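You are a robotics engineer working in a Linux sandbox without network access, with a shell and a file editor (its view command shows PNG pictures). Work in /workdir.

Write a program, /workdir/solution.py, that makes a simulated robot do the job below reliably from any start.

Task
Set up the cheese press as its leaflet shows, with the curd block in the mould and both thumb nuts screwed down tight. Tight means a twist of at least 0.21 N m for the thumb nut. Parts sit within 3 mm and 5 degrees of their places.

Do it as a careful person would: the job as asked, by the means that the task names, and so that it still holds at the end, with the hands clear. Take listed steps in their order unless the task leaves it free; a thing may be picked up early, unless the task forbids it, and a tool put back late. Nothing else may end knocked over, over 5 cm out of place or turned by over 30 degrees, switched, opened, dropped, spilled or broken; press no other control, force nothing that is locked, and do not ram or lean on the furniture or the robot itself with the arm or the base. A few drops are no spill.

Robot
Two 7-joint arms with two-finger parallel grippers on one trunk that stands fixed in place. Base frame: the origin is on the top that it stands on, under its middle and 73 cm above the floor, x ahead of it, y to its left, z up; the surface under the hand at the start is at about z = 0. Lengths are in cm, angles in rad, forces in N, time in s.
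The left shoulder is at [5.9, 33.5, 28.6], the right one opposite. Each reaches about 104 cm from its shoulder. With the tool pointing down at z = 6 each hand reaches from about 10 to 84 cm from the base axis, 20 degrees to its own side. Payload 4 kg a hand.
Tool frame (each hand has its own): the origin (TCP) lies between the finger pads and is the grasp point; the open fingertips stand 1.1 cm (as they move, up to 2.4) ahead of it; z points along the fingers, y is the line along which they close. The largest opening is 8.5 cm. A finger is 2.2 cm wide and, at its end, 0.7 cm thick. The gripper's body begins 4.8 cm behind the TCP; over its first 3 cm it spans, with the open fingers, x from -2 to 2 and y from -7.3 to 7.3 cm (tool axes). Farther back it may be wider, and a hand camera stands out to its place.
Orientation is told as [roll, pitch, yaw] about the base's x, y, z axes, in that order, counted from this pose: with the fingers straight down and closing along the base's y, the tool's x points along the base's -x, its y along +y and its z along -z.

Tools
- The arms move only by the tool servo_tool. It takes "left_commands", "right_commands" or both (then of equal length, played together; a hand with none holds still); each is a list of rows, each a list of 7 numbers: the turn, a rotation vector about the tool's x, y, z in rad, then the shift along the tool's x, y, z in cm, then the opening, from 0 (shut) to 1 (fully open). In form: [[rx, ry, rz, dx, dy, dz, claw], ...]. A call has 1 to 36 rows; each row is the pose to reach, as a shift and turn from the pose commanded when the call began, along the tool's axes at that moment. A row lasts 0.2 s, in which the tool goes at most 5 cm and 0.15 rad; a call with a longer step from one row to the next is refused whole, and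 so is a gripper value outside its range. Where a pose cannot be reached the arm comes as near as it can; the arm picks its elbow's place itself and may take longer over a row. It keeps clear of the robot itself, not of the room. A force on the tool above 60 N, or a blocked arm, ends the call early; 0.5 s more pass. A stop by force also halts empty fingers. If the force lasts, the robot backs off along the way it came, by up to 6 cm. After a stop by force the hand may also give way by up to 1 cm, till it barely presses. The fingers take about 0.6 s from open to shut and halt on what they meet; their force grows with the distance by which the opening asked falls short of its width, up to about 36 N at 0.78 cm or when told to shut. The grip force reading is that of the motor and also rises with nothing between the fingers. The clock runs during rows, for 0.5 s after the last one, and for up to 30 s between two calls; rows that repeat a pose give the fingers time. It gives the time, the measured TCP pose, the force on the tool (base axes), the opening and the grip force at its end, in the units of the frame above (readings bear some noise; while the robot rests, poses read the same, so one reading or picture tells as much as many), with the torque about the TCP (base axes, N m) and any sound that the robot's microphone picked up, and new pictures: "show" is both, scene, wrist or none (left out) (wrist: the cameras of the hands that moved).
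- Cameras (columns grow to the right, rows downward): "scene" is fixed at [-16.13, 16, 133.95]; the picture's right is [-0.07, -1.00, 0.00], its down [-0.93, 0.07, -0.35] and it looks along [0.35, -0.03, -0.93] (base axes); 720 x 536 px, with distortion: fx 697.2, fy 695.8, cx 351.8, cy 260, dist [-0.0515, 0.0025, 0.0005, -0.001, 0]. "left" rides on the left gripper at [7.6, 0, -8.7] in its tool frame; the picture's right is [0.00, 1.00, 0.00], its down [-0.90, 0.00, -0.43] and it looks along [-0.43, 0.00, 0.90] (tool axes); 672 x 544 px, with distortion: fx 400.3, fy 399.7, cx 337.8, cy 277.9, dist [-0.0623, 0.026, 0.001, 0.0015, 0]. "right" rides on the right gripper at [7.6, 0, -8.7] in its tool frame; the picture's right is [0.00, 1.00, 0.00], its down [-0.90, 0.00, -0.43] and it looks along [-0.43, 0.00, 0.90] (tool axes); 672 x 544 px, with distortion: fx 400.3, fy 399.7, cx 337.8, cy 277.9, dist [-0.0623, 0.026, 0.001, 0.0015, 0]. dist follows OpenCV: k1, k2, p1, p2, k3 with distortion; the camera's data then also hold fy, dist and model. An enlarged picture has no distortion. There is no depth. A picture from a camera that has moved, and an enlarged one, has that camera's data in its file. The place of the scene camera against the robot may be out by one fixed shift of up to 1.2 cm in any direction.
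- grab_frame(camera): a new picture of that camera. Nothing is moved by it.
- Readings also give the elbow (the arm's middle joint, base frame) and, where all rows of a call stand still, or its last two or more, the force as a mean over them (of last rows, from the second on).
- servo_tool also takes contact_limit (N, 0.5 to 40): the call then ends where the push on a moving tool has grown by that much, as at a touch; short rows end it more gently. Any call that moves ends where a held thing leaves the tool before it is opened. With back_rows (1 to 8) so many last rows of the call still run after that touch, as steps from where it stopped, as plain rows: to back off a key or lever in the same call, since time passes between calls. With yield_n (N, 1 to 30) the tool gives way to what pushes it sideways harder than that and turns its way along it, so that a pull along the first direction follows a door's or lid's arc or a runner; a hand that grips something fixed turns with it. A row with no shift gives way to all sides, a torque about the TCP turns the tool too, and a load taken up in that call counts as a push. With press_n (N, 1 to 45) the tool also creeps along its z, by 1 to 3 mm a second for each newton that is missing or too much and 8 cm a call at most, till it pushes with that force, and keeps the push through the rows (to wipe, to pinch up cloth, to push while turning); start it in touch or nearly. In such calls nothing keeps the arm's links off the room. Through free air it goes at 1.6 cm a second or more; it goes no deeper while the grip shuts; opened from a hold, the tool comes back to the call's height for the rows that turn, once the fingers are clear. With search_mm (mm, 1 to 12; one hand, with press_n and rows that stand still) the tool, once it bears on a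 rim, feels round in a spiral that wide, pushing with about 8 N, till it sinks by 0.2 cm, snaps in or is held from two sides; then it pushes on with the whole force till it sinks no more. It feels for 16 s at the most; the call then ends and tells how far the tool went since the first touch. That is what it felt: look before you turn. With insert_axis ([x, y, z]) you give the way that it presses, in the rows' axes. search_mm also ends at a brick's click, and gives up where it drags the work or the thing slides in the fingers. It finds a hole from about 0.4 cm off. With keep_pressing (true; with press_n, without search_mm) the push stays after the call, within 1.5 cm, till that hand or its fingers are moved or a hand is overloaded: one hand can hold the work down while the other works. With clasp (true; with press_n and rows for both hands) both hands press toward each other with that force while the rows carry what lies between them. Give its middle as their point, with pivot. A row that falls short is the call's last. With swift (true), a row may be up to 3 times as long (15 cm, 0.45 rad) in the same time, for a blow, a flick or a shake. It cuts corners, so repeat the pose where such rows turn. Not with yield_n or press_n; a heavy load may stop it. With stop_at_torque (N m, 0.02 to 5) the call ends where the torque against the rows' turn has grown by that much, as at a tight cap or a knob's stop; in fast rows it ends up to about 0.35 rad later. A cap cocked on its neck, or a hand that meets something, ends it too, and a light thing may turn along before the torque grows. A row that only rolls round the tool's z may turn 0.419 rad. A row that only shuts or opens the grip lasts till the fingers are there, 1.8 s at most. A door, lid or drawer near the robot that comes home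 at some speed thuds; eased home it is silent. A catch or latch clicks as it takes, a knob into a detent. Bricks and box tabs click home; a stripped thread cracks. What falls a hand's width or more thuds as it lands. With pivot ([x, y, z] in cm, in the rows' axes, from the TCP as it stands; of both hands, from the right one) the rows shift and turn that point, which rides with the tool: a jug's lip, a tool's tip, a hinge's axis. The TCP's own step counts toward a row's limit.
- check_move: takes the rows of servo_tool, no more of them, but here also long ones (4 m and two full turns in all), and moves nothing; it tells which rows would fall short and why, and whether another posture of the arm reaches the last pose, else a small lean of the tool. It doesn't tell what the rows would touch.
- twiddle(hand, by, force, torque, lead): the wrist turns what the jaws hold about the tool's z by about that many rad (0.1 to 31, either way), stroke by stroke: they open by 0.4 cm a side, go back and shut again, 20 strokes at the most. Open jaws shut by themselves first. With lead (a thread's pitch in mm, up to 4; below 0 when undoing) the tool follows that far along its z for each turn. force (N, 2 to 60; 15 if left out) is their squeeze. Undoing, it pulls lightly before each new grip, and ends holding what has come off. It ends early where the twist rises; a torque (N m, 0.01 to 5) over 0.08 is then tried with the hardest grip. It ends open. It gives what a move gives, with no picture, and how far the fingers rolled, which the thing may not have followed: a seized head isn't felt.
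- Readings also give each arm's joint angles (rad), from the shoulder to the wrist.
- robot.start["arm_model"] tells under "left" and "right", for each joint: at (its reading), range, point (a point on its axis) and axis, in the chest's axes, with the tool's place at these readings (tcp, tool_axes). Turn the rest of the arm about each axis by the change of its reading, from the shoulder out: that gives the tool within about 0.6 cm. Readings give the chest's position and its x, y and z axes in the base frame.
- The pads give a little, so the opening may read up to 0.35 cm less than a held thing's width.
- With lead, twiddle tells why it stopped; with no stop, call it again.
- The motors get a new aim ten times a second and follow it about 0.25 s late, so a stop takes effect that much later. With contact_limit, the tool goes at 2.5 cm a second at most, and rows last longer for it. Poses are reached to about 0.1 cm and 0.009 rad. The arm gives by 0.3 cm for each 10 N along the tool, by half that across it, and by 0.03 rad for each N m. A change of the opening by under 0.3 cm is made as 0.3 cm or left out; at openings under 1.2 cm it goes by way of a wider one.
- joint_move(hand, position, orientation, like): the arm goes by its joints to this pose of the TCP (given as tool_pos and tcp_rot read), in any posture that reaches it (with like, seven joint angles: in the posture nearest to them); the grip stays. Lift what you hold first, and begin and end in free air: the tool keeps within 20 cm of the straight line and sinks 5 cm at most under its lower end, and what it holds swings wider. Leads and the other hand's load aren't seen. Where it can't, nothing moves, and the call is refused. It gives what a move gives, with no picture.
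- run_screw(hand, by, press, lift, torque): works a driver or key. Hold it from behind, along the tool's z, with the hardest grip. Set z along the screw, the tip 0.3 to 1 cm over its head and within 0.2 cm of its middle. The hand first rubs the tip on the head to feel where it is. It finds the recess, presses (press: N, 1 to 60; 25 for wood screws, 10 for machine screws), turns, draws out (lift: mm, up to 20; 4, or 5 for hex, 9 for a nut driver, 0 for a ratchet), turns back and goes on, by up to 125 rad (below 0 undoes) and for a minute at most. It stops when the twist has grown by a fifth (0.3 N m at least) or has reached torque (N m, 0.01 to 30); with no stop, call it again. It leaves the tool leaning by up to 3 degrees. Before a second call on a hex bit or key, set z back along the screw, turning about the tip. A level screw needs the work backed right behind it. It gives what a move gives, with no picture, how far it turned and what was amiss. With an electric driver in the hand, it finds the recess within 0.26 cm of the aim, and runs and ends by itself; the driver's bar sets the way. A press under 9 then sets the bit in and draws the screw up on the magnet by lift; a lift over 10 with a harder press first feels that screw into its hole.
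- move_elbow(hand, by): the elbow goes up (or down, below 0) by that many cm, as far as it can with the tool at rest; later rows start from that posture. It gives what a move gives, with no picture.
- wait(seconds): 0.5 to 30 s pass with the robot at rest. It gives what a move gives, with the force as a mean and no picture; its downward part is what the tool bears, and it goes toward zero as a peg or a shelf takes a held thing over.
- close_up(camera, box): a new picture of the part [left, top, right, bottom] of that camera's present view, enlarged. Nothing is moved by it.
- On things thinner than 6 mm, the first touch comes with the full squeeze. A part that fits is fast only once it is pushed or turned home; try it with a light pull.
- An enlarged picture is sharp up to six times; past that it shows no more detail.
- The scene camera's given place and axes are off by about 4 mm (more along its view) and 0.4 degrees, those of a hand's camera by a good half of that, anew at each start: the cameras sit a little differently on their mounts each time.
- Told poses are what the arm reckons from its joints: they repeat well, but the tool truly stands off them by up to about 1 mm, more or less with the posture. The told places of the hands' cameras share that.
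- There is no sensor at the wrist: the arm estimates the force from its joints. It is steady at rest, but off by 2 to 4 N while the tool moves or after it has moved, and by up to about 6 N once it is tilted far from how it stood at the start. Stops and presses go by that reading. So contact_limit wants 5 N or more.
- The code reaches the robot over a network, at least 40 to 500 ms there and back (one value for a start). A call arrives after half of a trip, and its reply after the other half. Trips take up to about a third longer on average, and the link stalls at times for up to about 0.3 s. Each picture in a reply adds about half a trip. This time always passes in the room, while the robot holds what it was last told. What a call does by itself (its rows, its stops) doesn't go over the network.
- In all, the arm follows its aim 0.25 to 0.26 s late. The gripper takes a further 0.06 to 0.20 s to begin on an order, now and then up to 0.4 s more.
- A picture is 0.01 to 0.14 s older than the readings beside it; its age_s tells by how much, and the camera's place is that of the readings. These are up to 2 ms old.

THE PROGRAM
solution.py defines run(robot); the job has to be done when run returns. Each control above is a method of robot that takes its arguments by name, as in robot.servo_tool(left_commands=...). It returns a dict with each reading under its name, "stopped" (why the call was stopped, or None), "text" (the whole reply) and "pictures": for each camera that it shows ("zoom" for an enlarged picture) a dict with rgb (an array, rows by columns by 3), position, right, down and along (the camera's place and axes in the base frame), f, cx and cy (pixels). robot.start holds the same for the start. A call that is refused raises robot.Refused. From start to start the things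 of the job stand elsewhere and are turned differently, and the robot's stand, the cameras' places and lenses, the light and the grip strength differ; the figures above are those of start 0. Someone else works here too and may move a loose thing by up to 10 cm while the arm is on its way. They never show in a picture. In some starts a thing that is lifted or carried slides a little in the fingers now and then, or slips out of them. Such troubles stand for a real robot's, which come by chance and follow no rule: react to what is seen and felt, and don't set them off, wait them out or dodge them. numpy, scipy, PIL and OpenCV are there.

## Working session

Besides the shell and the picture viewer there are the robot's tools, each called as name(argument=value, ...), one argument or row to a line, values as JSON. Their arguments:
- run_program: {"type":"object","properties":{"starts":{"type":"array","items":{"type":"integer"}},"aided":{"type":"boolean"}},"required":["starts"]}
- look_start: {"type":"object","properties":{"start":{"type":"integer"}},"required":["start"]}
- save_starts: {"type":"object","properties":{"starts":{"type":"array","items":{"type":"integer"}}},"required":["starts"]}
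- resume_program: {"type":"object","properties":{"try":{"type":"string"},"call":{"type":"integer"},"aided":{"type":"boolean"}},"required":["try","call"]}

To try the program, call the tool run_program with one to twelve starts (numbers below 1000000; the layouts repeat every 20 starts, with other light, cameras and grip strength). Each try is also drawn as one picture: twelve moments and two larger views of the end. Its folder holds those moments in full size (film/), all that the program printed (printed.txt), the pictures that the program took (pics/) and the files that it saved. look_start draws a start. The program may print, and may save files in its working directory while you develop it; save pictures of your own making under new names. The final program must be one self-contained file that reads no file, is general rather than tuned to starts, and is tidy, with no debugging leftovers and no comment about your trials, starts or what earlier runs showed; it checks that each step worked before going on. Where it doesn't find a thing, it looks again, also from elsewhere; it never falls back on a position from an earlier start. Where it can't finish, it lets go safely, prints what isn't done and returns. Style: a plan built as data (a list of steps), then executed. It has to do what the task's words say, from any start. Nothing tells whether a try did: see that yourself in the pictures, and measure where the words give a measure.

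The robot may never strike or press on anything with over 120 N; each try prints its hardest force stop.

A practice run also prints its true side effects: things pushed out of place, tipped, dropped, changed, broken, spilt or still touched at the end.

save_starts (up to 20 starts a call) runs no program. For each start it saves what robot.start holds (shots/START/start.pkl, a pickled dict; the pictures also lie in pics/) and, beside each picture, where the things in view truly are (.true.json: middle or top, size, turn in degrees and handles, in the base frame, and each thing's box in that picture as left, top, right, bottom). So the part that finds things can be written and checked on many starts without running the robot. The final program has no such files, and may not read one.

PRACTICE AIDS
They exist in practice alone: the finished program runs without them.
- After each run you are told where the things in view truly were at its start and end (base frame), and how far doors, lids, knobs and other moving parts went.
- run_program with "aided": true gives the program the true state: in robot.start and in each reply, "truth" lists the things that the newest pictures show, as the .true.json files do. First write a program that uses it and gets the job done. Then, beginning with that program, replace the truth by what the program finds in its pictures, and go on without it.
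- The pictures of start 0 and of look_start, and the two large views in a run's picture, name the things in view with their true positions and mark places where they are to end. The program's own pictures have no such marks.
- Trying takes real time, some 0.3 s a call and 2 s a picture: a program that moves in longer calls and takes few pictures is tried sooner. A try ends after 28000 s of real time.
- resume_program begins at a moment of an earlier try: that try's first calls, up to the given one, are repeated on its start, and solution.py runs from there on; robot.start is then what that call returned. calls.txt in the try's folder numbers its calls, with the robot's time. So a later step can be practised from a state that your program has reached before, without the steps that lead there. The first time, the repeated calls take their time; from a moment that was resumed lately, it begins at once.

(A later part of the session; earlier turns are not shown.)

View /workdir/dev/m1.png

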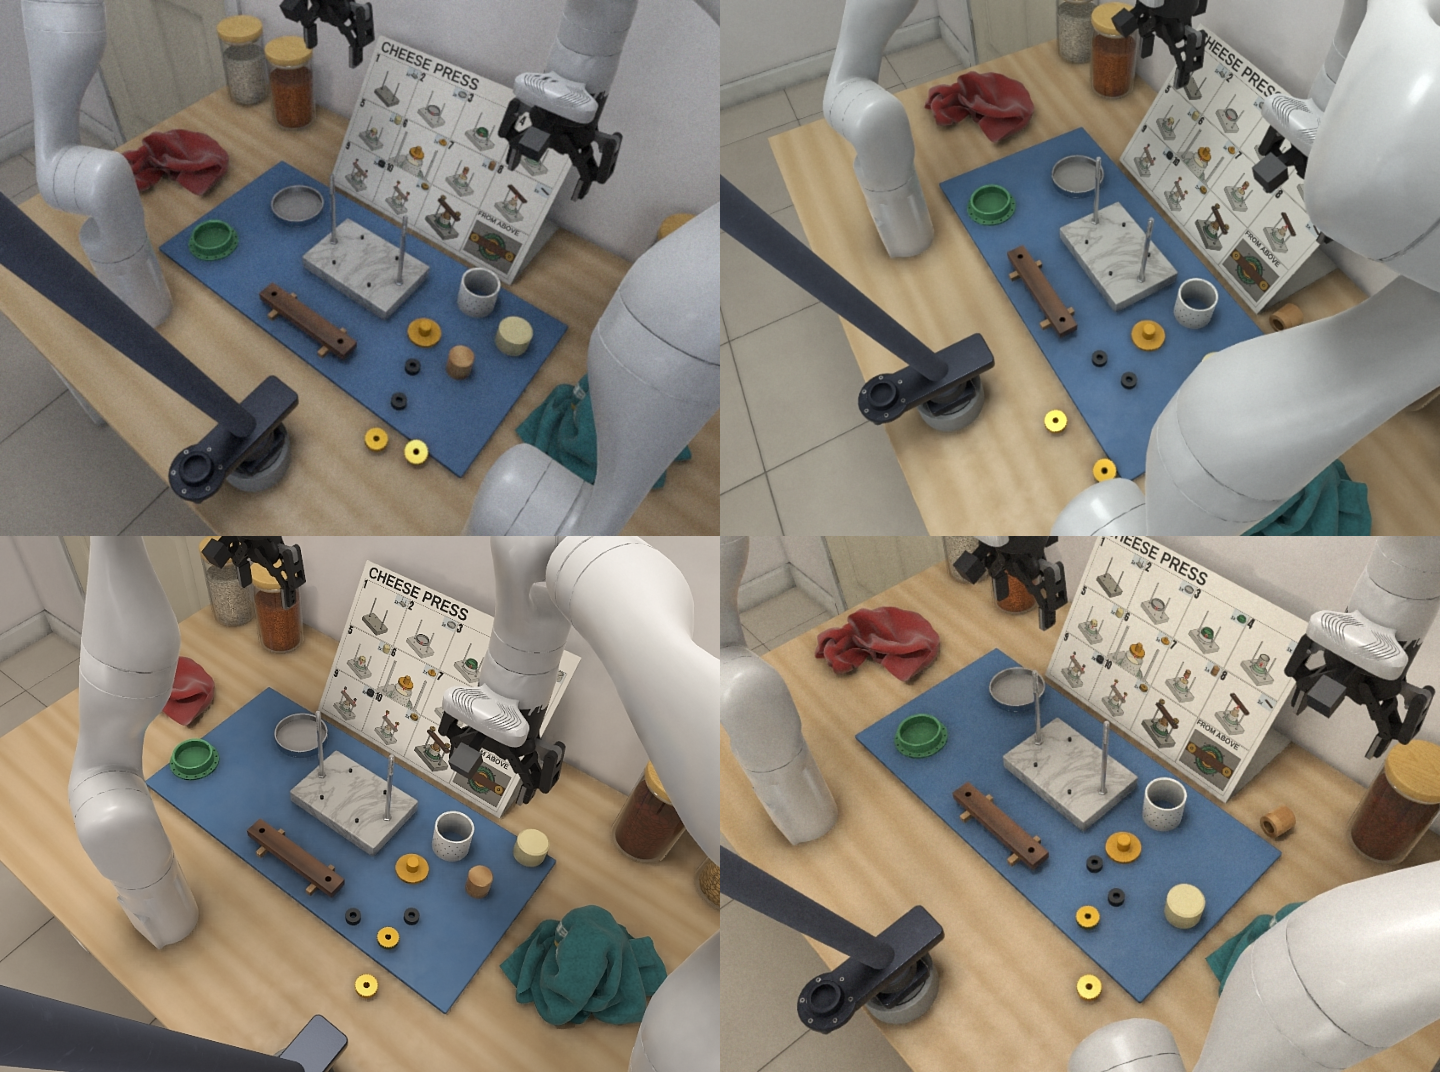

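View /workdir/dev/m2.png

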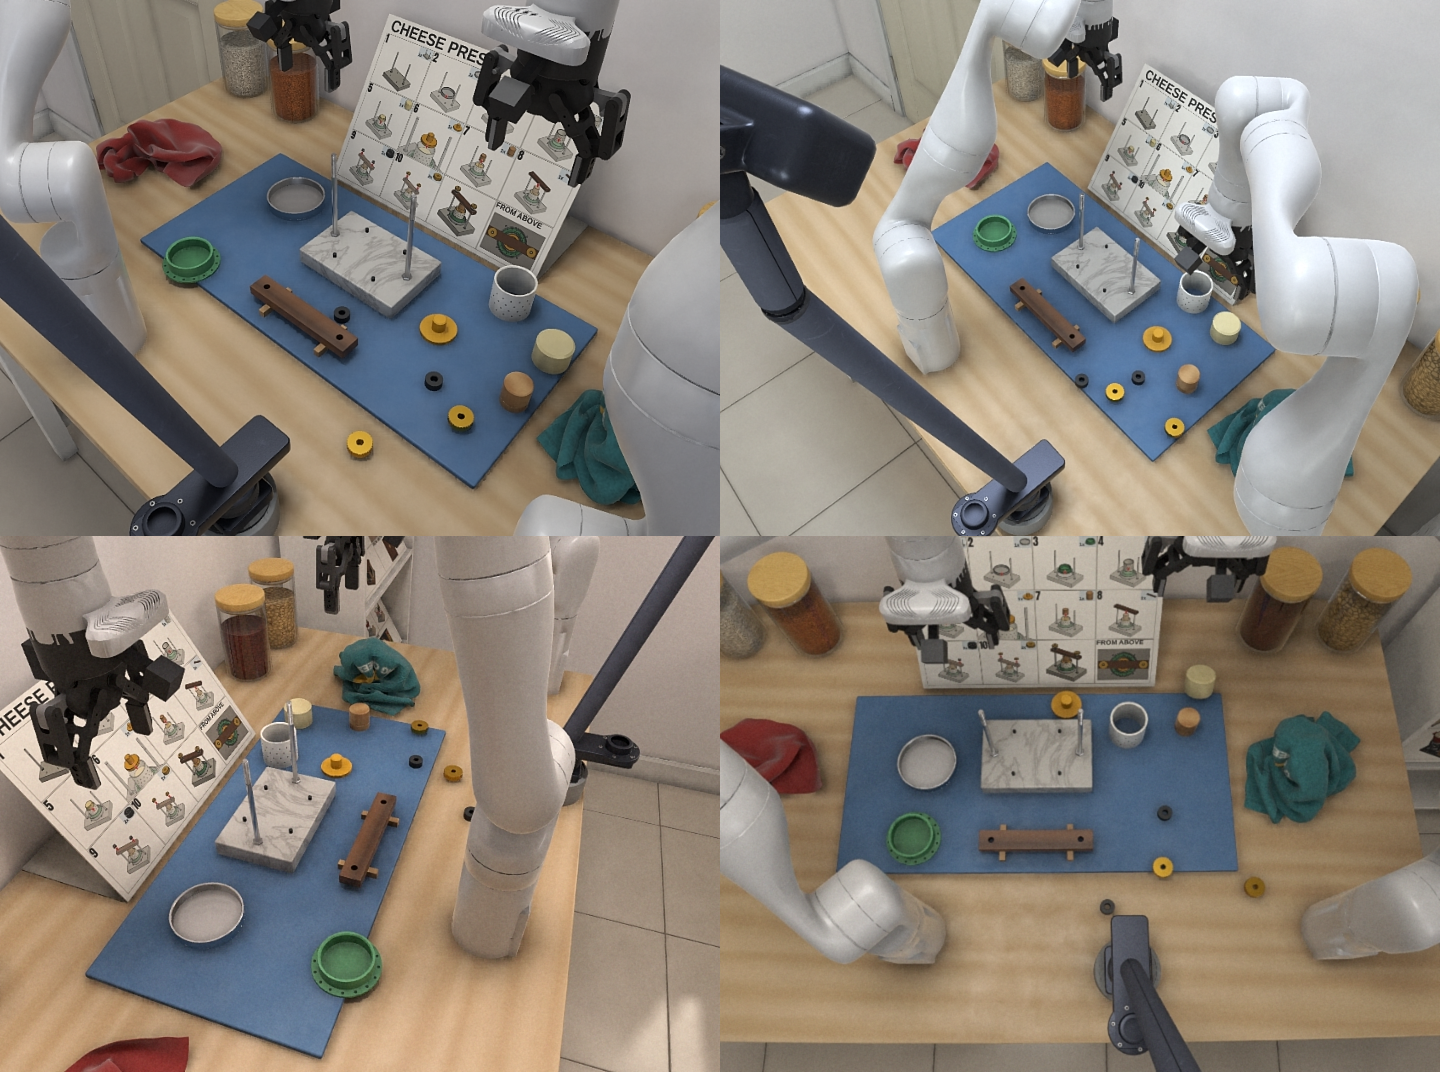

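View /workdir/dev/m3.png

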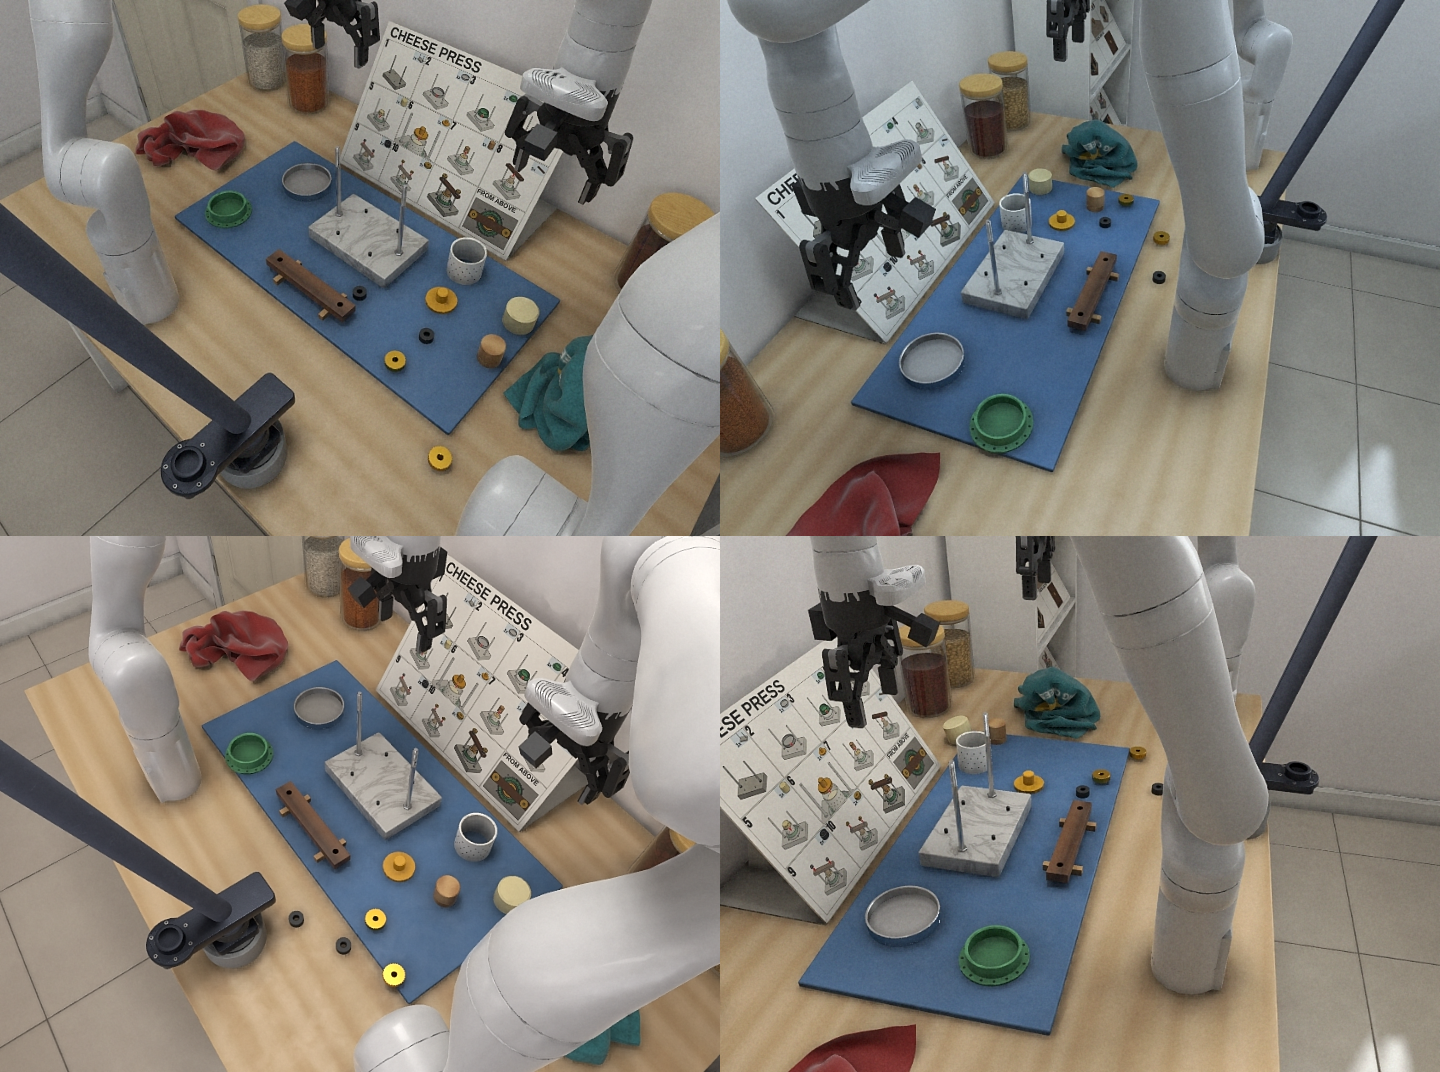

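View /workdir/dev/m4.png

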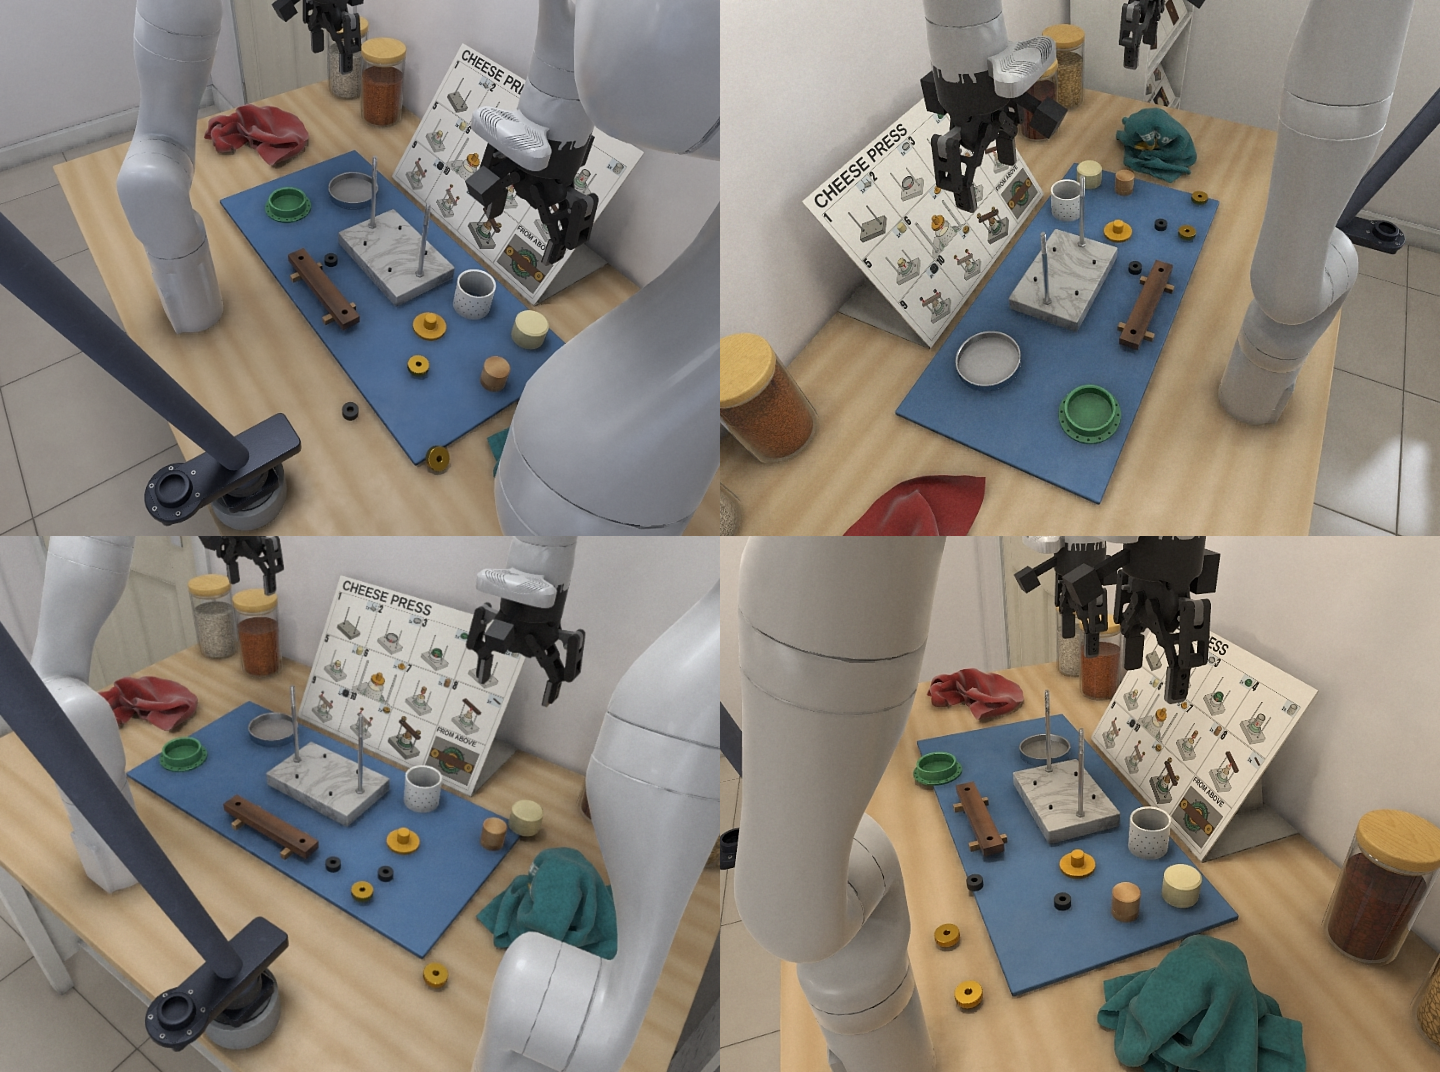

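look_start(
  start=3,
)

```text
time: 0.0
left_tool_pos: [40.73, 21.38, 34.15]
left_tcp_rot: [0.0, 0.0, 0.002]
left_force: [0.0, 0.0, 0.0]
left_wrist_torque: [0.0, 0.0, 0.0]
left_grip_width: 8.52
left_grasp_force: 0.0
left_joint angles: [-0.246, 0.187, -0.686, 1.585, 0.12, 1.412, 2.69]
left_elbow: [12.99, 35.49, 69.99]
right_tool_pos: [44.02, -13.26, 31.4]
right_tcp_rot: [0.0, 0.0, 0.0]
right_force: [0.0, 0.0, 0.0]
right_wrist_torque: [0.0, 0.0, 0.0]
right_grip_width: 8.52
right_grasp_force: 0.0
right_joint angles: [0.023, 0.361, -0.654, 1.47, 0.222, 1.386, 2.456]
right_elbow: [20.61, -33.31, 68.12]
chest position: [-0.0, 0.01, 28.56]
chest axes: [[1.0, 0.0004, 0.0], [-0.0004, 1.0, 0.0], [0.0, 0.0, 1.0]]
pictures: runs/002_start3/pics/000_scene.png, runs/002_start3/pics/000_right.png, runs/002_start3/pics/000_left.png
```

```bash
cd /workdir; cat > solution.py <<'E'
import numpy as np, time
from scipy.spatial.transform import Rotation as Rot
from PIL import Image
R0=np.diag([-1.,1,-1])
def pose(r,h):
    return np.array(r[h+'_tool_pos']), Rot.from_euler('xyz',r[h+'_tcp_rot']).as_matrix()@R0
def run(robot):
    st={'r':robot.start}
    def move(h,p,rpy=(0,0,0),claw=1,show=None):
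        p0,Ra=pose(st['r'],h); Rb=Rot.from_euler('xyz',rpy).as_matrix()@R0
        d=Ra.T@(np.array(p)-p0); w=Rot.from_matrix(Ra.T@Rb).as_rotvec()
        n=int(max(np.linalg.norm(d)/3,np.linalg.norm(w)/0.12))+1
        rows=[list(w*k/n)+list(d*k/n)+[claw] for k in range(1,n+1)]
        kw={h+'_commands':rows}
        if show: kw['show']=show
        st['r']=robot.servo_tool(**kw); print(st['r']['text']); print({k:v for k,v in st['r'].items() if k not in('text','pictures')})
    print([m for m in dir(robot) if not m.startswith('_')])
    move('left',(35,55,32)); move('right',(35,-25,35),show='scene')
    for j in range(3):
        for i in range(2):
            x=228+i*104; y=42+j*42
            z=robot.close_up(camera='scene',box=[x,y,x+112,y+56])
    print(z['text'], {k:v for k,v in z['pictures']['zoom'].items() if k!='rgb'})
    move('right',(42,14,32),(0,-0.5,0),show='wrist')
    move('right',(35,-10,25),(0,0,0),show='wrist')
    move('right',(20,-8,12),(0,0,0),show='wrist')
    move('left',(35,34,30))
    move('left',(35,34,12),show='wrist')
E
```

```text
(no output)
```

run_program(
  starts=[0],
  aided=true,
)

```text
start 0: the program ran to its end; ended at 18 s after 13 calls; force stops 0; side effects: none; picture: runs/003_start0/film.png
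truly, at the start (base frame, cm): whey dish middle [46.8, 36.3, 1.9], turned 77.0 degrees; draining stand middle [25.3, 31.6, 2.2], turned 148.0 degrees; cheese mould middle [45.5, -1.5, 3.8], turned -90.0 degrees; curd block middle [40.2, -13.9, 3.0], turned -169.0 degrees; mould lid middle [36.5, -1.5, 2.4], turned -90.0 degrees; pressing block middle [57.5, -15.8, 1.9], turned -104.0 degrees; cross bar middle [25.5, 14.0, 3.0], turned -90.0 degrees; spacer collar middle [13.6, -1.1, 0.6], turned 30.0 degrees; spacer collar middle [29.5, -6.5, 1.6], turned -90.0 degrees; thumb nut middle [17.3, -6.8, 0.8], turned 125.0 degrees; thumb nut middle [18.9, -13.8, 0.8], turned 45.0 degrees; cheese press leaflet middle [64.5, 14.0, 13.3], turned -90.0 degrees; cheese press base middle [40.5, 14.0, 10.3], turned -90.0 degrees; blue work board middle [37.0, 14.0, 1.1], turned -90.0 degrees; lid middle [66.5, 56.0, 16.7], turned -90.0 degrees; teal t-shirt middle [38.8, -31.1, 3.2], its own corners (two of the hem, then the upper outer ends) [[30.9, -31.5, 0.1], [38.1, -30.7, 0.1], [43.7, -40.9, 0.1], [33.3, -23.4, 0.1]], the middle of its top edge [47.2, -33.3, 0.5], 20% lying open
truly, at the end (base frame, cm): whey dish middle [46.8, 36.3, 1.9], turned 77.0 degrees; draining stand middle [25.3, 31.6, 2.2], turned 148.0 degrees; cheese mould middle [45.5, -1.5, 3.8], turned -90.0 degrees; curd block middle [40.2, -13.9, 3.0], turned -169.0 degrees; mould lid middle [36.5, -1.5, 2.4], turned -90.0 degrees; pressing block middle [57.5, -15.8, 1.9], turned -104.0 degrees; cross bar middle [25.5, 14.0, 3.0], turned -90.0 degrees; spacer collar middle [13.6, -1.1, 0.6], turned 30.0 degrees; spacer collar middle [29.5, -6.5, 1.6], turned -90.0 degrees; thumb nut middle [17.3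, -6.8, 0.8], turned 125.0 degrees; thumb nut middle [18.9, -13.8, 0.8], turned 45.0 degrees; cheese press base middle [40.5, 14.0, 10.3], turned -90.0 degrees; blue work board middle [37.0, 14.0, 1.1], turned -90.0 degrees; teal t-shirt middle [38.8, -31.1, 3.2], its own corners (two of the hem, then the upper outer ends) [[30.9, -31.5, 0.1], [38.1, -30.7, 0.1], [43.7, -40.9, 0.1], [33.3, -23.4, 0.1]], the middle of its top edge [47.2, -33.3, 0.5], 20% lying open; red napkin middle [36.5, 64.8, 1.7], its own corners [[34.4, 75.2, 0.1], [27.2, 63.5, 0.5], [35.6, 50.4, 2.6], [46.7, 70.4, 0.1]], 35% lying open; cheese press leaflet middle [64.5, 14.0, 13.3], turned -90.0 degrees
': [[1.0, 0.0, 0.0], [0.0, 1.0, 0.0], [0.0, 0.0, 1.0]], 'truth': [{'name': 'whey dish', 'centre': [46.8, 36.3, 1.9], 'size': [10.0, 10.0, 1.8], 'yaw': 77.0, 'tilt': 0, 'foot_top_z': [1.0, 2.8]}, {'name': 'draining stand', 'centre': [25.3, 31.6, 2.2], 'size': [9.1, 9.1, 2.4], 'yaw': 148.0, 'tilt': 0, 'foot_top_z': [1.0, 3.4]}, {'name': 'cheese mould', 'centre': [45.5, -1.5, 3.8], 'size': [6.2, 6.2, 5.6], 'yaw': -90.0, 'tilt': 0, 'foot_top_z': [1.0, 6.6]}, {'name': 'curd block', 'centre': [40.2, -13.9, 3.0], 'size': [5.2, 5.2, 4.0], 'yaw': -169.0, 'tilt': 0, 'foot_top_z': [1.0, 5.0]}, {'name': 'mould lid', 'centre': [36.5, -1.5, 2.4], 'size': [5.4, 5.4, 2.8], 'yaw': -90.0, 'tilt': 0, 'foot_top_z': [1.0, 3.8]}, {'name': 'pressing block', 'centre': [57.5, -15.8, 1.9], 'size': [3.8, 3.8, 4.0], 'yaw': -104.0, 'tilt': 91, 'foot_top_z': [-0.8, 4.5]}, {'name': 'cross bar', 'centre': [25.5, 14.0, 3.0], 'size': [18.4, 3.2, 1.6], 'yaw': -90.0, 'tilt': 0, 'foot_top_z': [2.2, 3.8]}, {'name': 'spacer collar', 'centre': [13.6, -1.1, 0.6], 'size': [2.4, 2.4, 1.2], 'yaw': 30.0, 'tilt': 0, 'foot_top_z': [0.0, 1.2]},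 {'name': 'spacer collar', 'centre': [29.5, -6.5, 1.6], 'size': [2.4, 2.4, 1.2], 'yaw': -90.0, 'tilt': 0, 'foot_top_z': [1.0, 2.2]}, {'name': 'thumb nut', 'centre': [17.3, -6.8, 0.8], 'size': [3.2, 3.2, 1.5], 'yaw': 125.0, 'tilt': 0, 'foot_top_z': [0.0, 1.5]}, {'name': 'thumb nut', 'centre': [18.9, -13.8, 0.8], 'size': [3.2, 3.2, 1.5], 'yaw': 45.0, 'tilt': 0, 'foot_top_z': [0.0, 1.5]}, {'name': 'cheese press base', 'centre': [40.5, 14.0, 10.3], 'size': [18.5, 12.5, 18.6], 'yaw': -90.0, 'tilt': 0, 'foot_top_z': [1.0, 19.6]}, {'name': 'blue work board', 'centre': [37.0, 14.0, 1.1], 'size': [66.0, 32.6, 2.2], 'yaw': -90.0, 'tilt': 0, 'foot_top_z': [0.0, 2.2]}, {'name': 'teal t-shirt', 'centre': [38.8, -31.1, 3.2], 'corners': [[28.7, -26.0, 0.4], [43.5, -42.8, 0.8], [48.7, -35.5, 0.2], [31.7, -21.1, 0.4]], 'top_z': 11.1, 'own_corners': [[30.9, -31.5, 0.1], [38.1, -30.7, 0.1], [43.7, -40.9, 0.1], [33.3, -23.4, 0.1]], 'lies_open': 0.2, 'neck': [47.2, -33.3, 0.5]}, {'name': 'red napkin', 'centre': [36.5, 64.8, 1.7], 'corners': [[27.1, 70.6, 0.1], [35.6, 50.4, 2.6], [49.1, 62.7, 0.2], [34.4, 75.2, 0.1]], 'top_z': 6.0, 'own_corners': [[34.4, 75.2, 0.1], [27.2, 63.5, 0.5], [35.6, 50.4, 2.6], [46.7, 70.4, 0.1]], 'lies_open': 0.35}, {'name': 'cheese press leaflet', 'centre': [64.5, 14.0, 13.3], 'size': [42.0, 19.3, 26.5], 'yaw': -90.0, 'tilt': 0, 'foot_top_z': [0.0, 26.5]}]}
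```

```bash
cd /workdir; ls -R runs/003_start0; cat runs/003_start0/calls.txt | cut -c1-200; cut -c1-400 runs/003_start0/printed.txt | head -60
```

```text
runs/003_start0:
calls.txt
film
film.png
pics
printed.txt
solution.py

runs/003_start0/film:
00_0s.png
01_0s.png
02_5s.png
03_5s.png
04_5s.png
05_12s.png
06_12s.png
07_18s.png
08_18s.png
09_18s.png
10_18s.png
11_18s.png

runs/003_start0/pics:
000_left.json
000_left.png
000_right.json
000_right.png
000_scene.json
000_scene.png
002_scene.json
002_scene.png
003_zoom.json
003_zoom.png
004_zoom.json
004_zoom.png
005_zoom.json
005_zoom.png
006_zoom.json
006_zoom.png
007_zoom.json
007_zoom.png
008_zoom.json
008_zoom.png
009_right.json
009_right.png
010_right.json
010_right.png
012_right.json
012_right.png
014_left.json
014_left.png
1 2.9 s servo_tool
2 4.7 s servo_tool
3 4.9 s close_up
4 5.1 s close_up
5 5.2 s close_up
6 5.4 s close_up
7 5.6 s close_up
8 5.8 s close_up
9 9.4 s servo_tool
10 11.8 s servo_tool
11 13.9 s servo_tool
12 16.2 s servo_tool
13 18.2 s servo_tool
['Refused', 'start']
time: 2.9
left_tool_pos: [34.95, 55.08, 31.98]
left_tcp_rot: [-0.003, -0.004, 0.0]
left_force: [1.8, -3.6, -0.7]
left_wrist_torque: [0.41, 0.2, 0.08]
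left_grip_width: 8.52
left_grasp_force: 0.1
left_joint angles: [-1.62, 0.661, -1.679, 1.641, 0.654, 1.578, 3.061]
left_elbow: [3.5, 58.23, 62.19]
right_tool_pos: [36.37, -9.51, 36.83]
right_tcp_rot: [-0.002, 0.002, 0.0]
right_force: [-0.1, -0.4, 0.3]
right_wrist_torque: [0.05, 0.0, 0.0]
right_grip_width: 8.52
right_grasp_force: 0.1
right_joint angles: [0.407, 0.185, -0.309, 1.464, 0.056, 1.503, 2.428]
right_elbow: [13.21, -30.49, 69.99]
left joints allow a turn about the tool's z of: [0.349, -6.283]
chest position: [-0.0, 0.01, 28.58]
chest axes: [[1.0, 0.0, 0.0], [0.0, 1.0, 0.0], [0.0, 0.0, 1.0]]
{'stopped': None, 'time': 2.9, 'left_tool_pos': [34.95, 55.08, 31.98], 'left_tcp_rot': [-0.003, -0.004, 0.0], 'left_force': [1.8, -3.6, -0.7], 'left_wrist_torque': [0.41, 0.2, 0.08], 'left_grip_width': 8.52, 'left_grasp_force': 0.1, 'left_joint angles': [-1.62, 0.661, -1.679, 1.641, 0.654, 1.578, 3.061], 'left_elbow': [3.5, 58.23, 62.19], 'right_tool_pos': [36.37, -9.51, 36.83], 'right_tcp_rot': [
time: 4.7
left_tool_pos: [34.97, 55.02, 31.96]
left_tcp_rot: [0.0, 0.0, -0.001]
left_force: [1.9, -3.0, -0.5]
left_wrist_torque: [0.34, 0.26, -0.01]
left_grip_width: 8.52
left_grasp_force: 0.3
left_joint angles: [-1.614, 0.658, -1.674, 1.641, 0.653, 1.578, 3.06]
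left_elbow: [3.7, 58.11, 62.29]
right_tool_pos: [34.94, -25.08, 34.95]
right_tcp_rot: [0.002, 0.002, 0.0]
right_force: [-0.7, 2.9, -0.5]
right_wrist_torque: [-0.43, 0.02, 0.0]
right_grip_width: 8.52
right_grasp_force: 0.0
right_joint angles: [0.124, -0.021, -0.131, 1.744, -0.005, 1.421, 2.887]
right_elbow: [5.1, -33.7, 70.61]
right joints allow a turn about the tool's z of: [5.934, -0.175]
chest position: [-0.0, 0.01, 28.58]
chest axes: [[1.0, 0.0, 0.0], [0.0, 1.0, 0.0], [0.0, 0.0, 1.0]]
{'stopped': None, 'time': 4.7, 'left_tool_pos': [34.97, 55.02, 31.96], 'left_tcp_rot': [0.0, 0.0, -0.001], 'left_force': [1.9, -3.0, -0.5], 'left_wrist_torque': [0.34, 0.26, -0.01], 'left_grip_width': 8.52, 'left_grasp_force': 0.3, 'left_joint angles': [-1.614, 0.658, -1.674, 1.641, 0.653, 1.578, 3.06], 'left_elbow': [3.7, 58.11, 62.29], 'right_tool_pos': [34.94, -25.08, 34.95], 'right_tcp_rot': [
6.41 times; it has an f, cx and cy of its own {'position': array([-16.13,  16.  , 133.95]), 'right': array([-0.0704, -0.9975,  0.    ]), 'down': array([-0.9326,  0.0658, -0.3548]), 'along': array([ 0.3539, -0.025 , -0.9349]), 'f': 4468.8, 'cx': 126.8, 'cy': 952.5, 'age_s': 0.023}
time: 9.4
left_tool_pos: [34.96, 55.03, 31.97]
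left_tcp_rot: [0.002, 0.0, -0.001]
left_force: [1.8, -3.0, -0.5]
left_wrist_torque: [0.34, 0.25, -0.01]
left_grip_width: 8.52
left_grasp_force: 0.0
left_joint angles: [-1.614, 0.656, -1.674, 1.641, 0.653, 1.578, 3.06]
left_elbow: [3.7, 58.11, 62.29]
right_tool_pos: [42.03, 14.15, 32.02]
right_tcp_rot: [0.0, -0.505, -0.002]
right_force: [-2.2, 2.3, 0.4]
right_wrist_torque: [-0.22, -0.12, -0.24]
right_grip_width: 8.52
right_grasp_force: 0.0
right_joint angles: [0.941, 0.548, -0.372, 1.237, 0.702, 1.281, 1.723]
```

```bash
cd /workdir; python3 -c "
from PIL import Image
ims=[Image.open(f'runs/003_start0/pics/00{i}_zoom.png') for i in range(3,9)]
w,h=ims[0].size; print(w,h)
M=Image.new('RGB',(2*w,3*h))
for k,i in enumerate(ims): M.paste(i,((k%2)*w,(k//2)*h))
M.save('dev/a.png')
ims=[Image.open(f'runs/003_start0/pics/{n}.png') for n in ['009_right','010_right','012_right','014_left']]
w,h=ims[0].size
M=Image.new('RGB',(2*w,2*h))
for k,i in enumerate(ims): M.paste(i.rotate(180),((k%2)*w,(k//2)*h))
M.save('dev/b.png')
"
```

```text
720 540
```

View /workdir/dev/a.png

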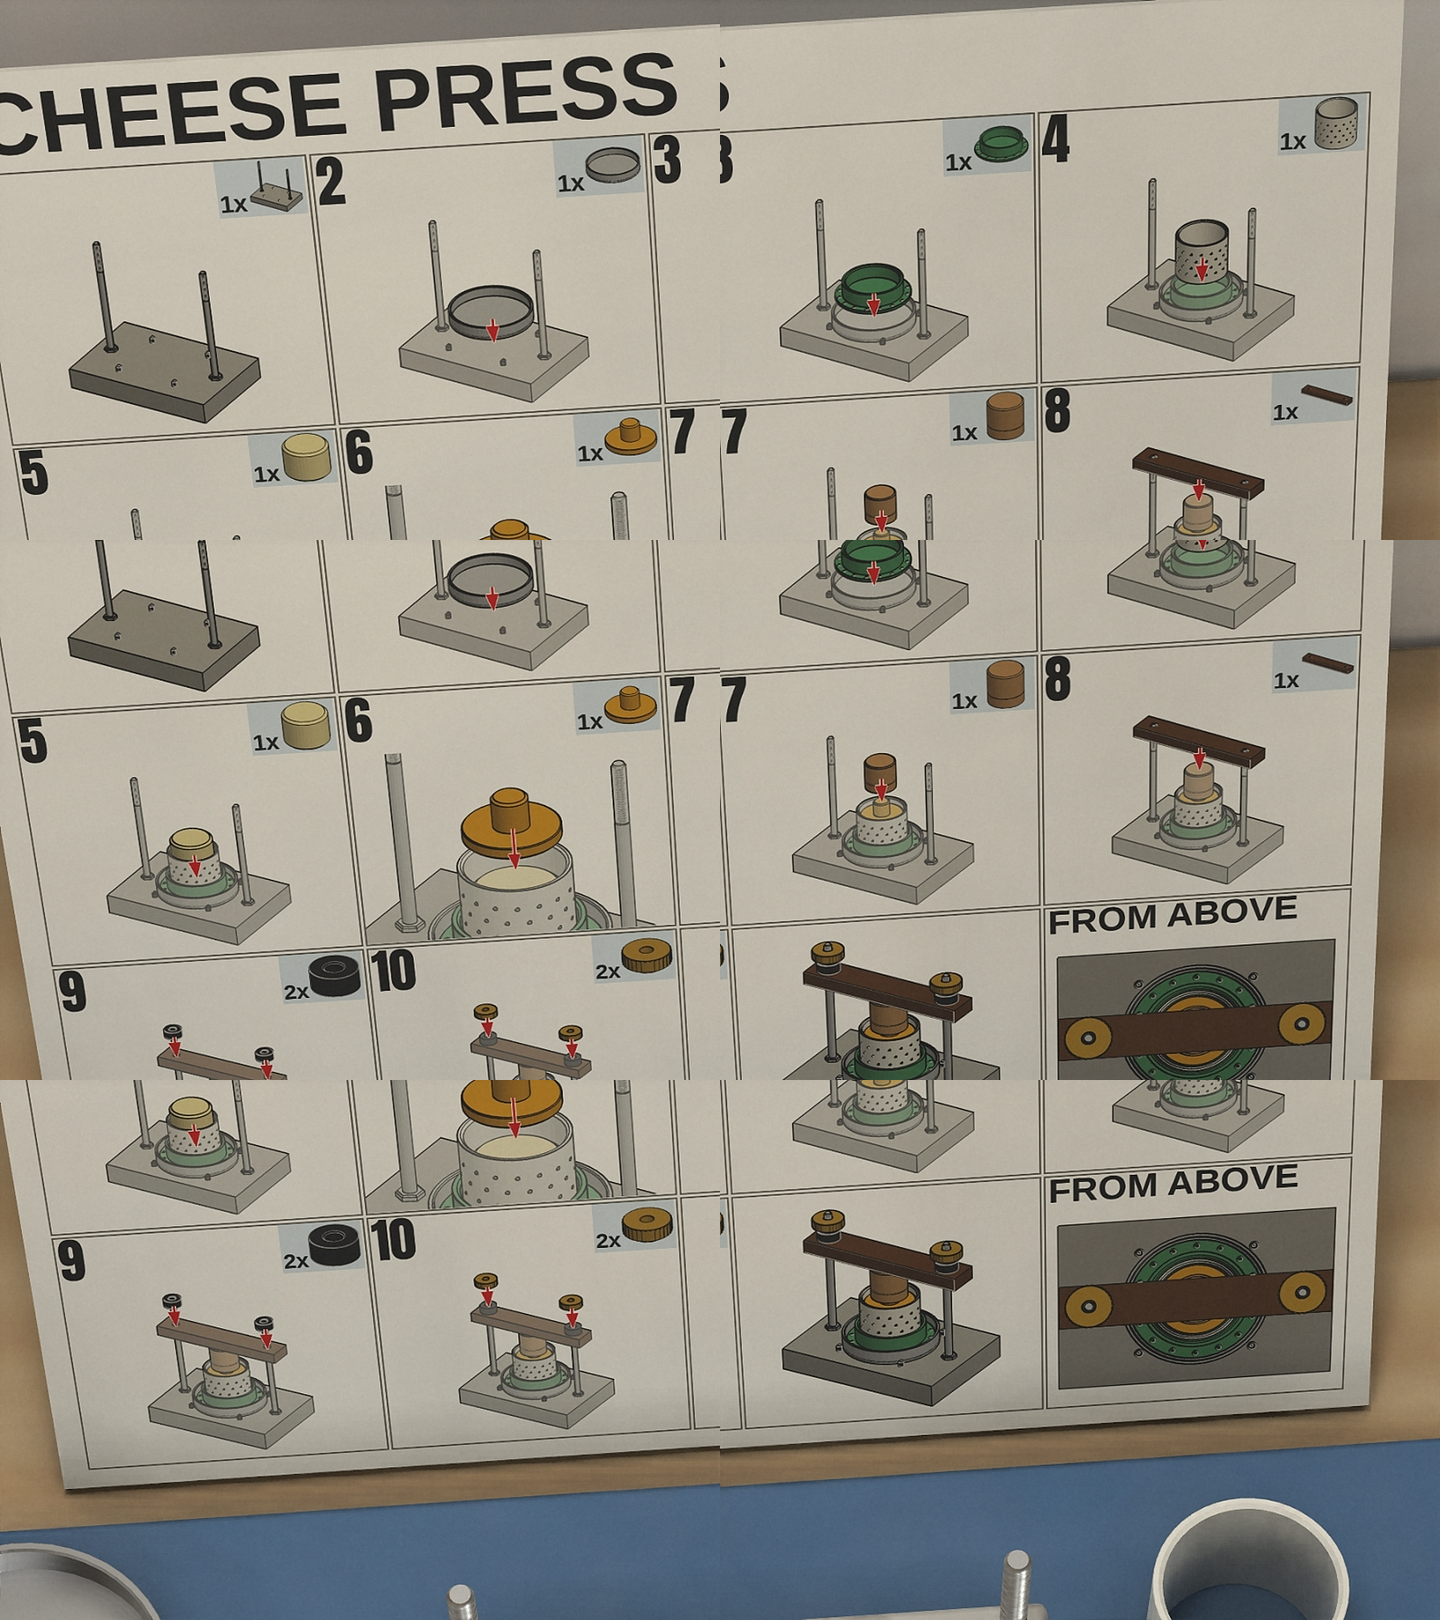

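View /workdir/dev/b.png

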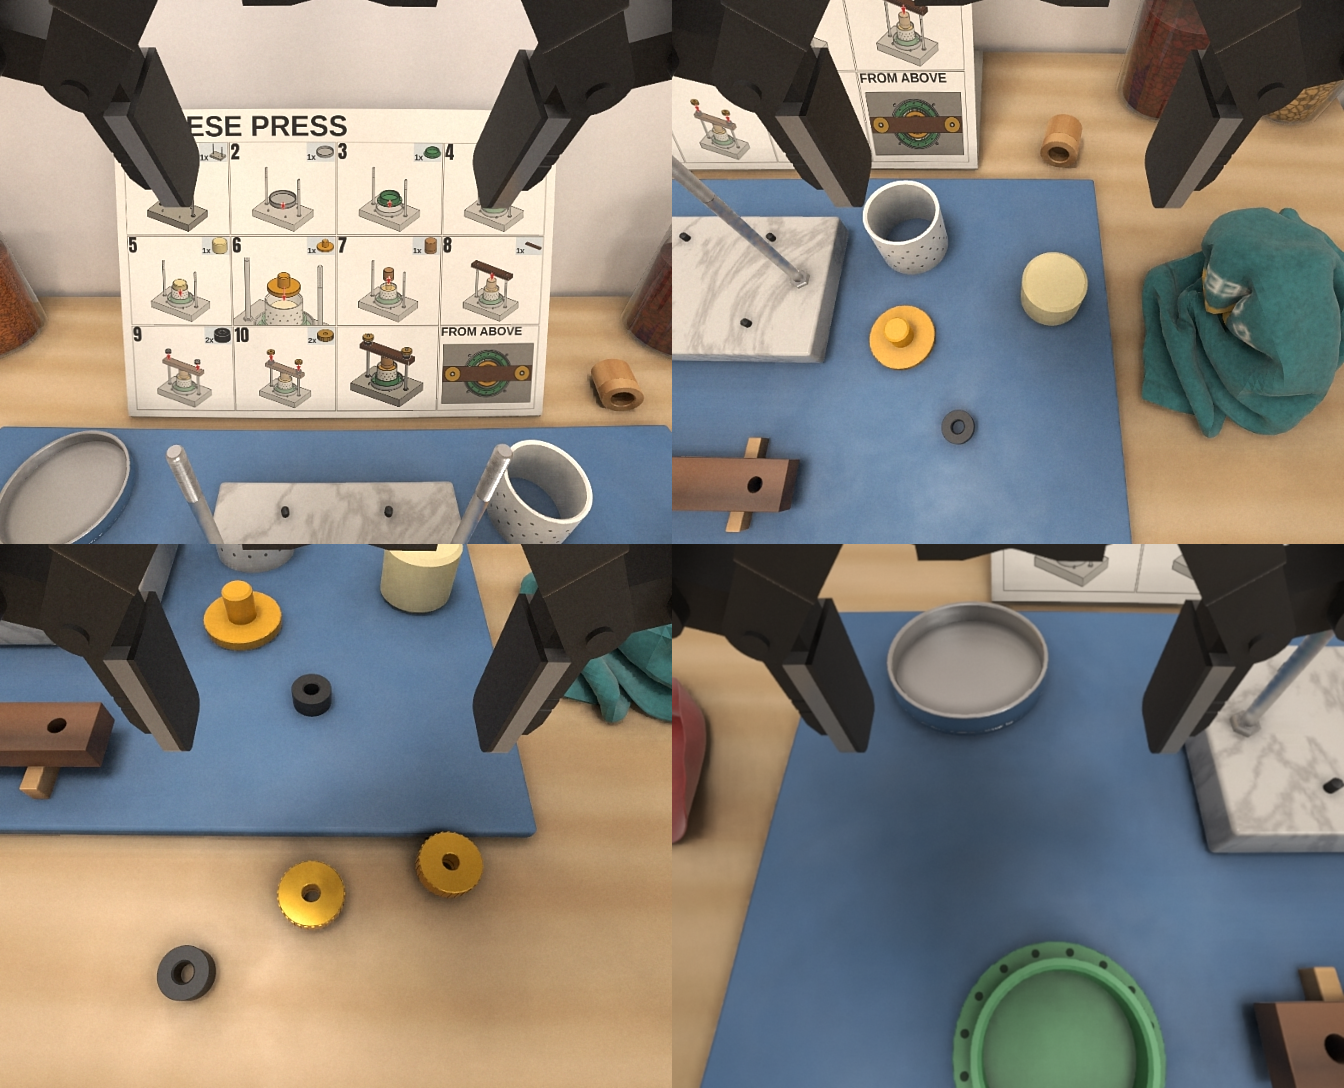

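```bash
mkdir -p /workdir/dev && cd /workdir && cat > dev/lib0.py <<'E'
import numpy as np, time, pickle
from scipy.spatial.transform import Rotation as Rot
R0=np.diag([-1.,1,-1])
def rpy(r=0,p=0,y=0): return Rot.from_euler('xyz',[r,p,y],degrees=True).as_matrix()@R0
class Bot:
    def __init__(s,robot):
        s.robot=robot; s.r=robot.start; s.claw={h:min(1,s.r[h+'_grip_width']/8.5) for h in('left','right')}; s.truth=s.r.get('truth',[])
    def take(s,r):
        if 'left_tool_pos' in r: s.r=r
        if r.get('truth'): s.truth=r['truth']
        return r
    def pose(s,h): return np.array(s.r[h+'_tool_pos']), Rot.from_euler('xyz',s.r[h+'_tcp_rot']).as_matrix()@R0
    def move(s,h,p=None,R=None,claw=None,step=3,hold=1,**kw):
        p0,Ra=s.pose(h)
        if claw is not None: s.claw[h]=claw
        d=np.zeros(3) if p is None else Ra.T@(np.array(p)-p0); w=np.zeros(3) if R is None else Rot.from_matrix(Ra.T@R).as_rotvec()
        n=int(max(np.linalg.norm(d)/step,np.linalg.norm(w)/0.13))+1
        assert n+hold<=36,n
        rows=[list(w*min(k,n)/n)+list(d*min(k,n)/n)+[s.claw[h]] for k in range(1,n+1+hold)]
        r=s.take(s.robot.servo_tool(**{h+'_commands':rows},**kw))
        return r
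    def say(s,h,tag=''):
        r=s.r; print(tag,r['time'],r[h+'_tool_pos'],r[h+'_tcp_rot'],'F',r[h+'_force'],'T',r[h+'_wrist_torque'],'w',r[h+'_grip_width'],r[h+'_grasp_force'],r['stopped'] or '')
    def extra(s):
        print('   |',' | '.join(l for l in s.r['text'].split('\n') if not l.startswith(('left_','right_','chest','time'))))
    def things(s,n): return [t for t in s.truth if t['name']==n]
    def zoom(s,cam,pic,P,rad):
        v=np.array(P)-pic['position']; z=v@pic['along']; u=pic['cx']+pic['f']*(v@pic['right'])/z; w=pic['cy']+pic['f']*(v@pic['down'])/z; r=rad*pic['f']/z
        H,W=pic['rgb'].shape[:2]
        return s.robot.close_up(camera=cam,box=[int(max(0,u-r)),int(max(0,w-r)),int(min(W,u+r)),int(min(H,w+r))])
    def aim(s,h,P,R,dist,up=3.,**kw):
        cam=R@np.array([7.6,0,-8.7]); al=R@np.array([-.43,0,.9]); dn=R@np.array([-.9,0,-.43])
        return s.move(h,np.array(P)-cam-al*dist+dn*up,R,hold=2,show='wrist',**kw)['pictures'][h]
E
cat dev/lib0.py > solution.py; cat >> solution.py <<'E'
def run(robot):
    b=Bot(robot); T=b.truth
    def c(n,k=0): return np.array([t for t in T if t['name']==n][k]['centre'])
    b.move('right',(35,-25,35))
    for n,d,r in (('whey dish',22,6),('draining stand',22,6)):
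        b.move('left',(b.pose('left')[0][0],b.pose('left')[0][1],32))
        b.move('left',(30,38,32))
        for R in (rpy(0,0,0),rpy(0,-25,45)):
            pic=b.aim('left',c(n),R,d+6); b.zoom('left',pic,c(n),r); b.say('left',n)
    b.move('left',(30,50,32),rpy())
    for n,d,r in (('cheese mould',24,5),('curd block',22,4),('mould lid',20,3.5),('pressing block',20,3.5),('spacer collar',18,2),('thumb nut',18,2.4)):
        for R in (rpy(0,0,0),rpy(0,-25,0)):
            pic=b.aim('right',c(n,-1 if n=='spacer collar' else 0),R,d+4); b.zoom('right',pic,c(n,-1 if n=='spacer collar' else 0),r); b.say('right',n)
    b.move('right',(30,0,30),rpy())
    pic=b.aim('right',c('cross bar'),rpy(),36); b.zoom('right',pic,c('cross bar'),10); b.zoom('right',pic,c('cross bar')+[0,7.5,0],3)
    for R in (rpy(0,0,0),rpy(0,-30,0),rpy(0,-20,-50)):
        pic=b.aim('right',c('cheese press base'),R,31); b.say('right','base')
        b.zoom('right',pic,[40.5,14,3.5],10); b.zoom('right',pic,[40.5,6.5,18],2.5)
E
```

```text
(no output)
```

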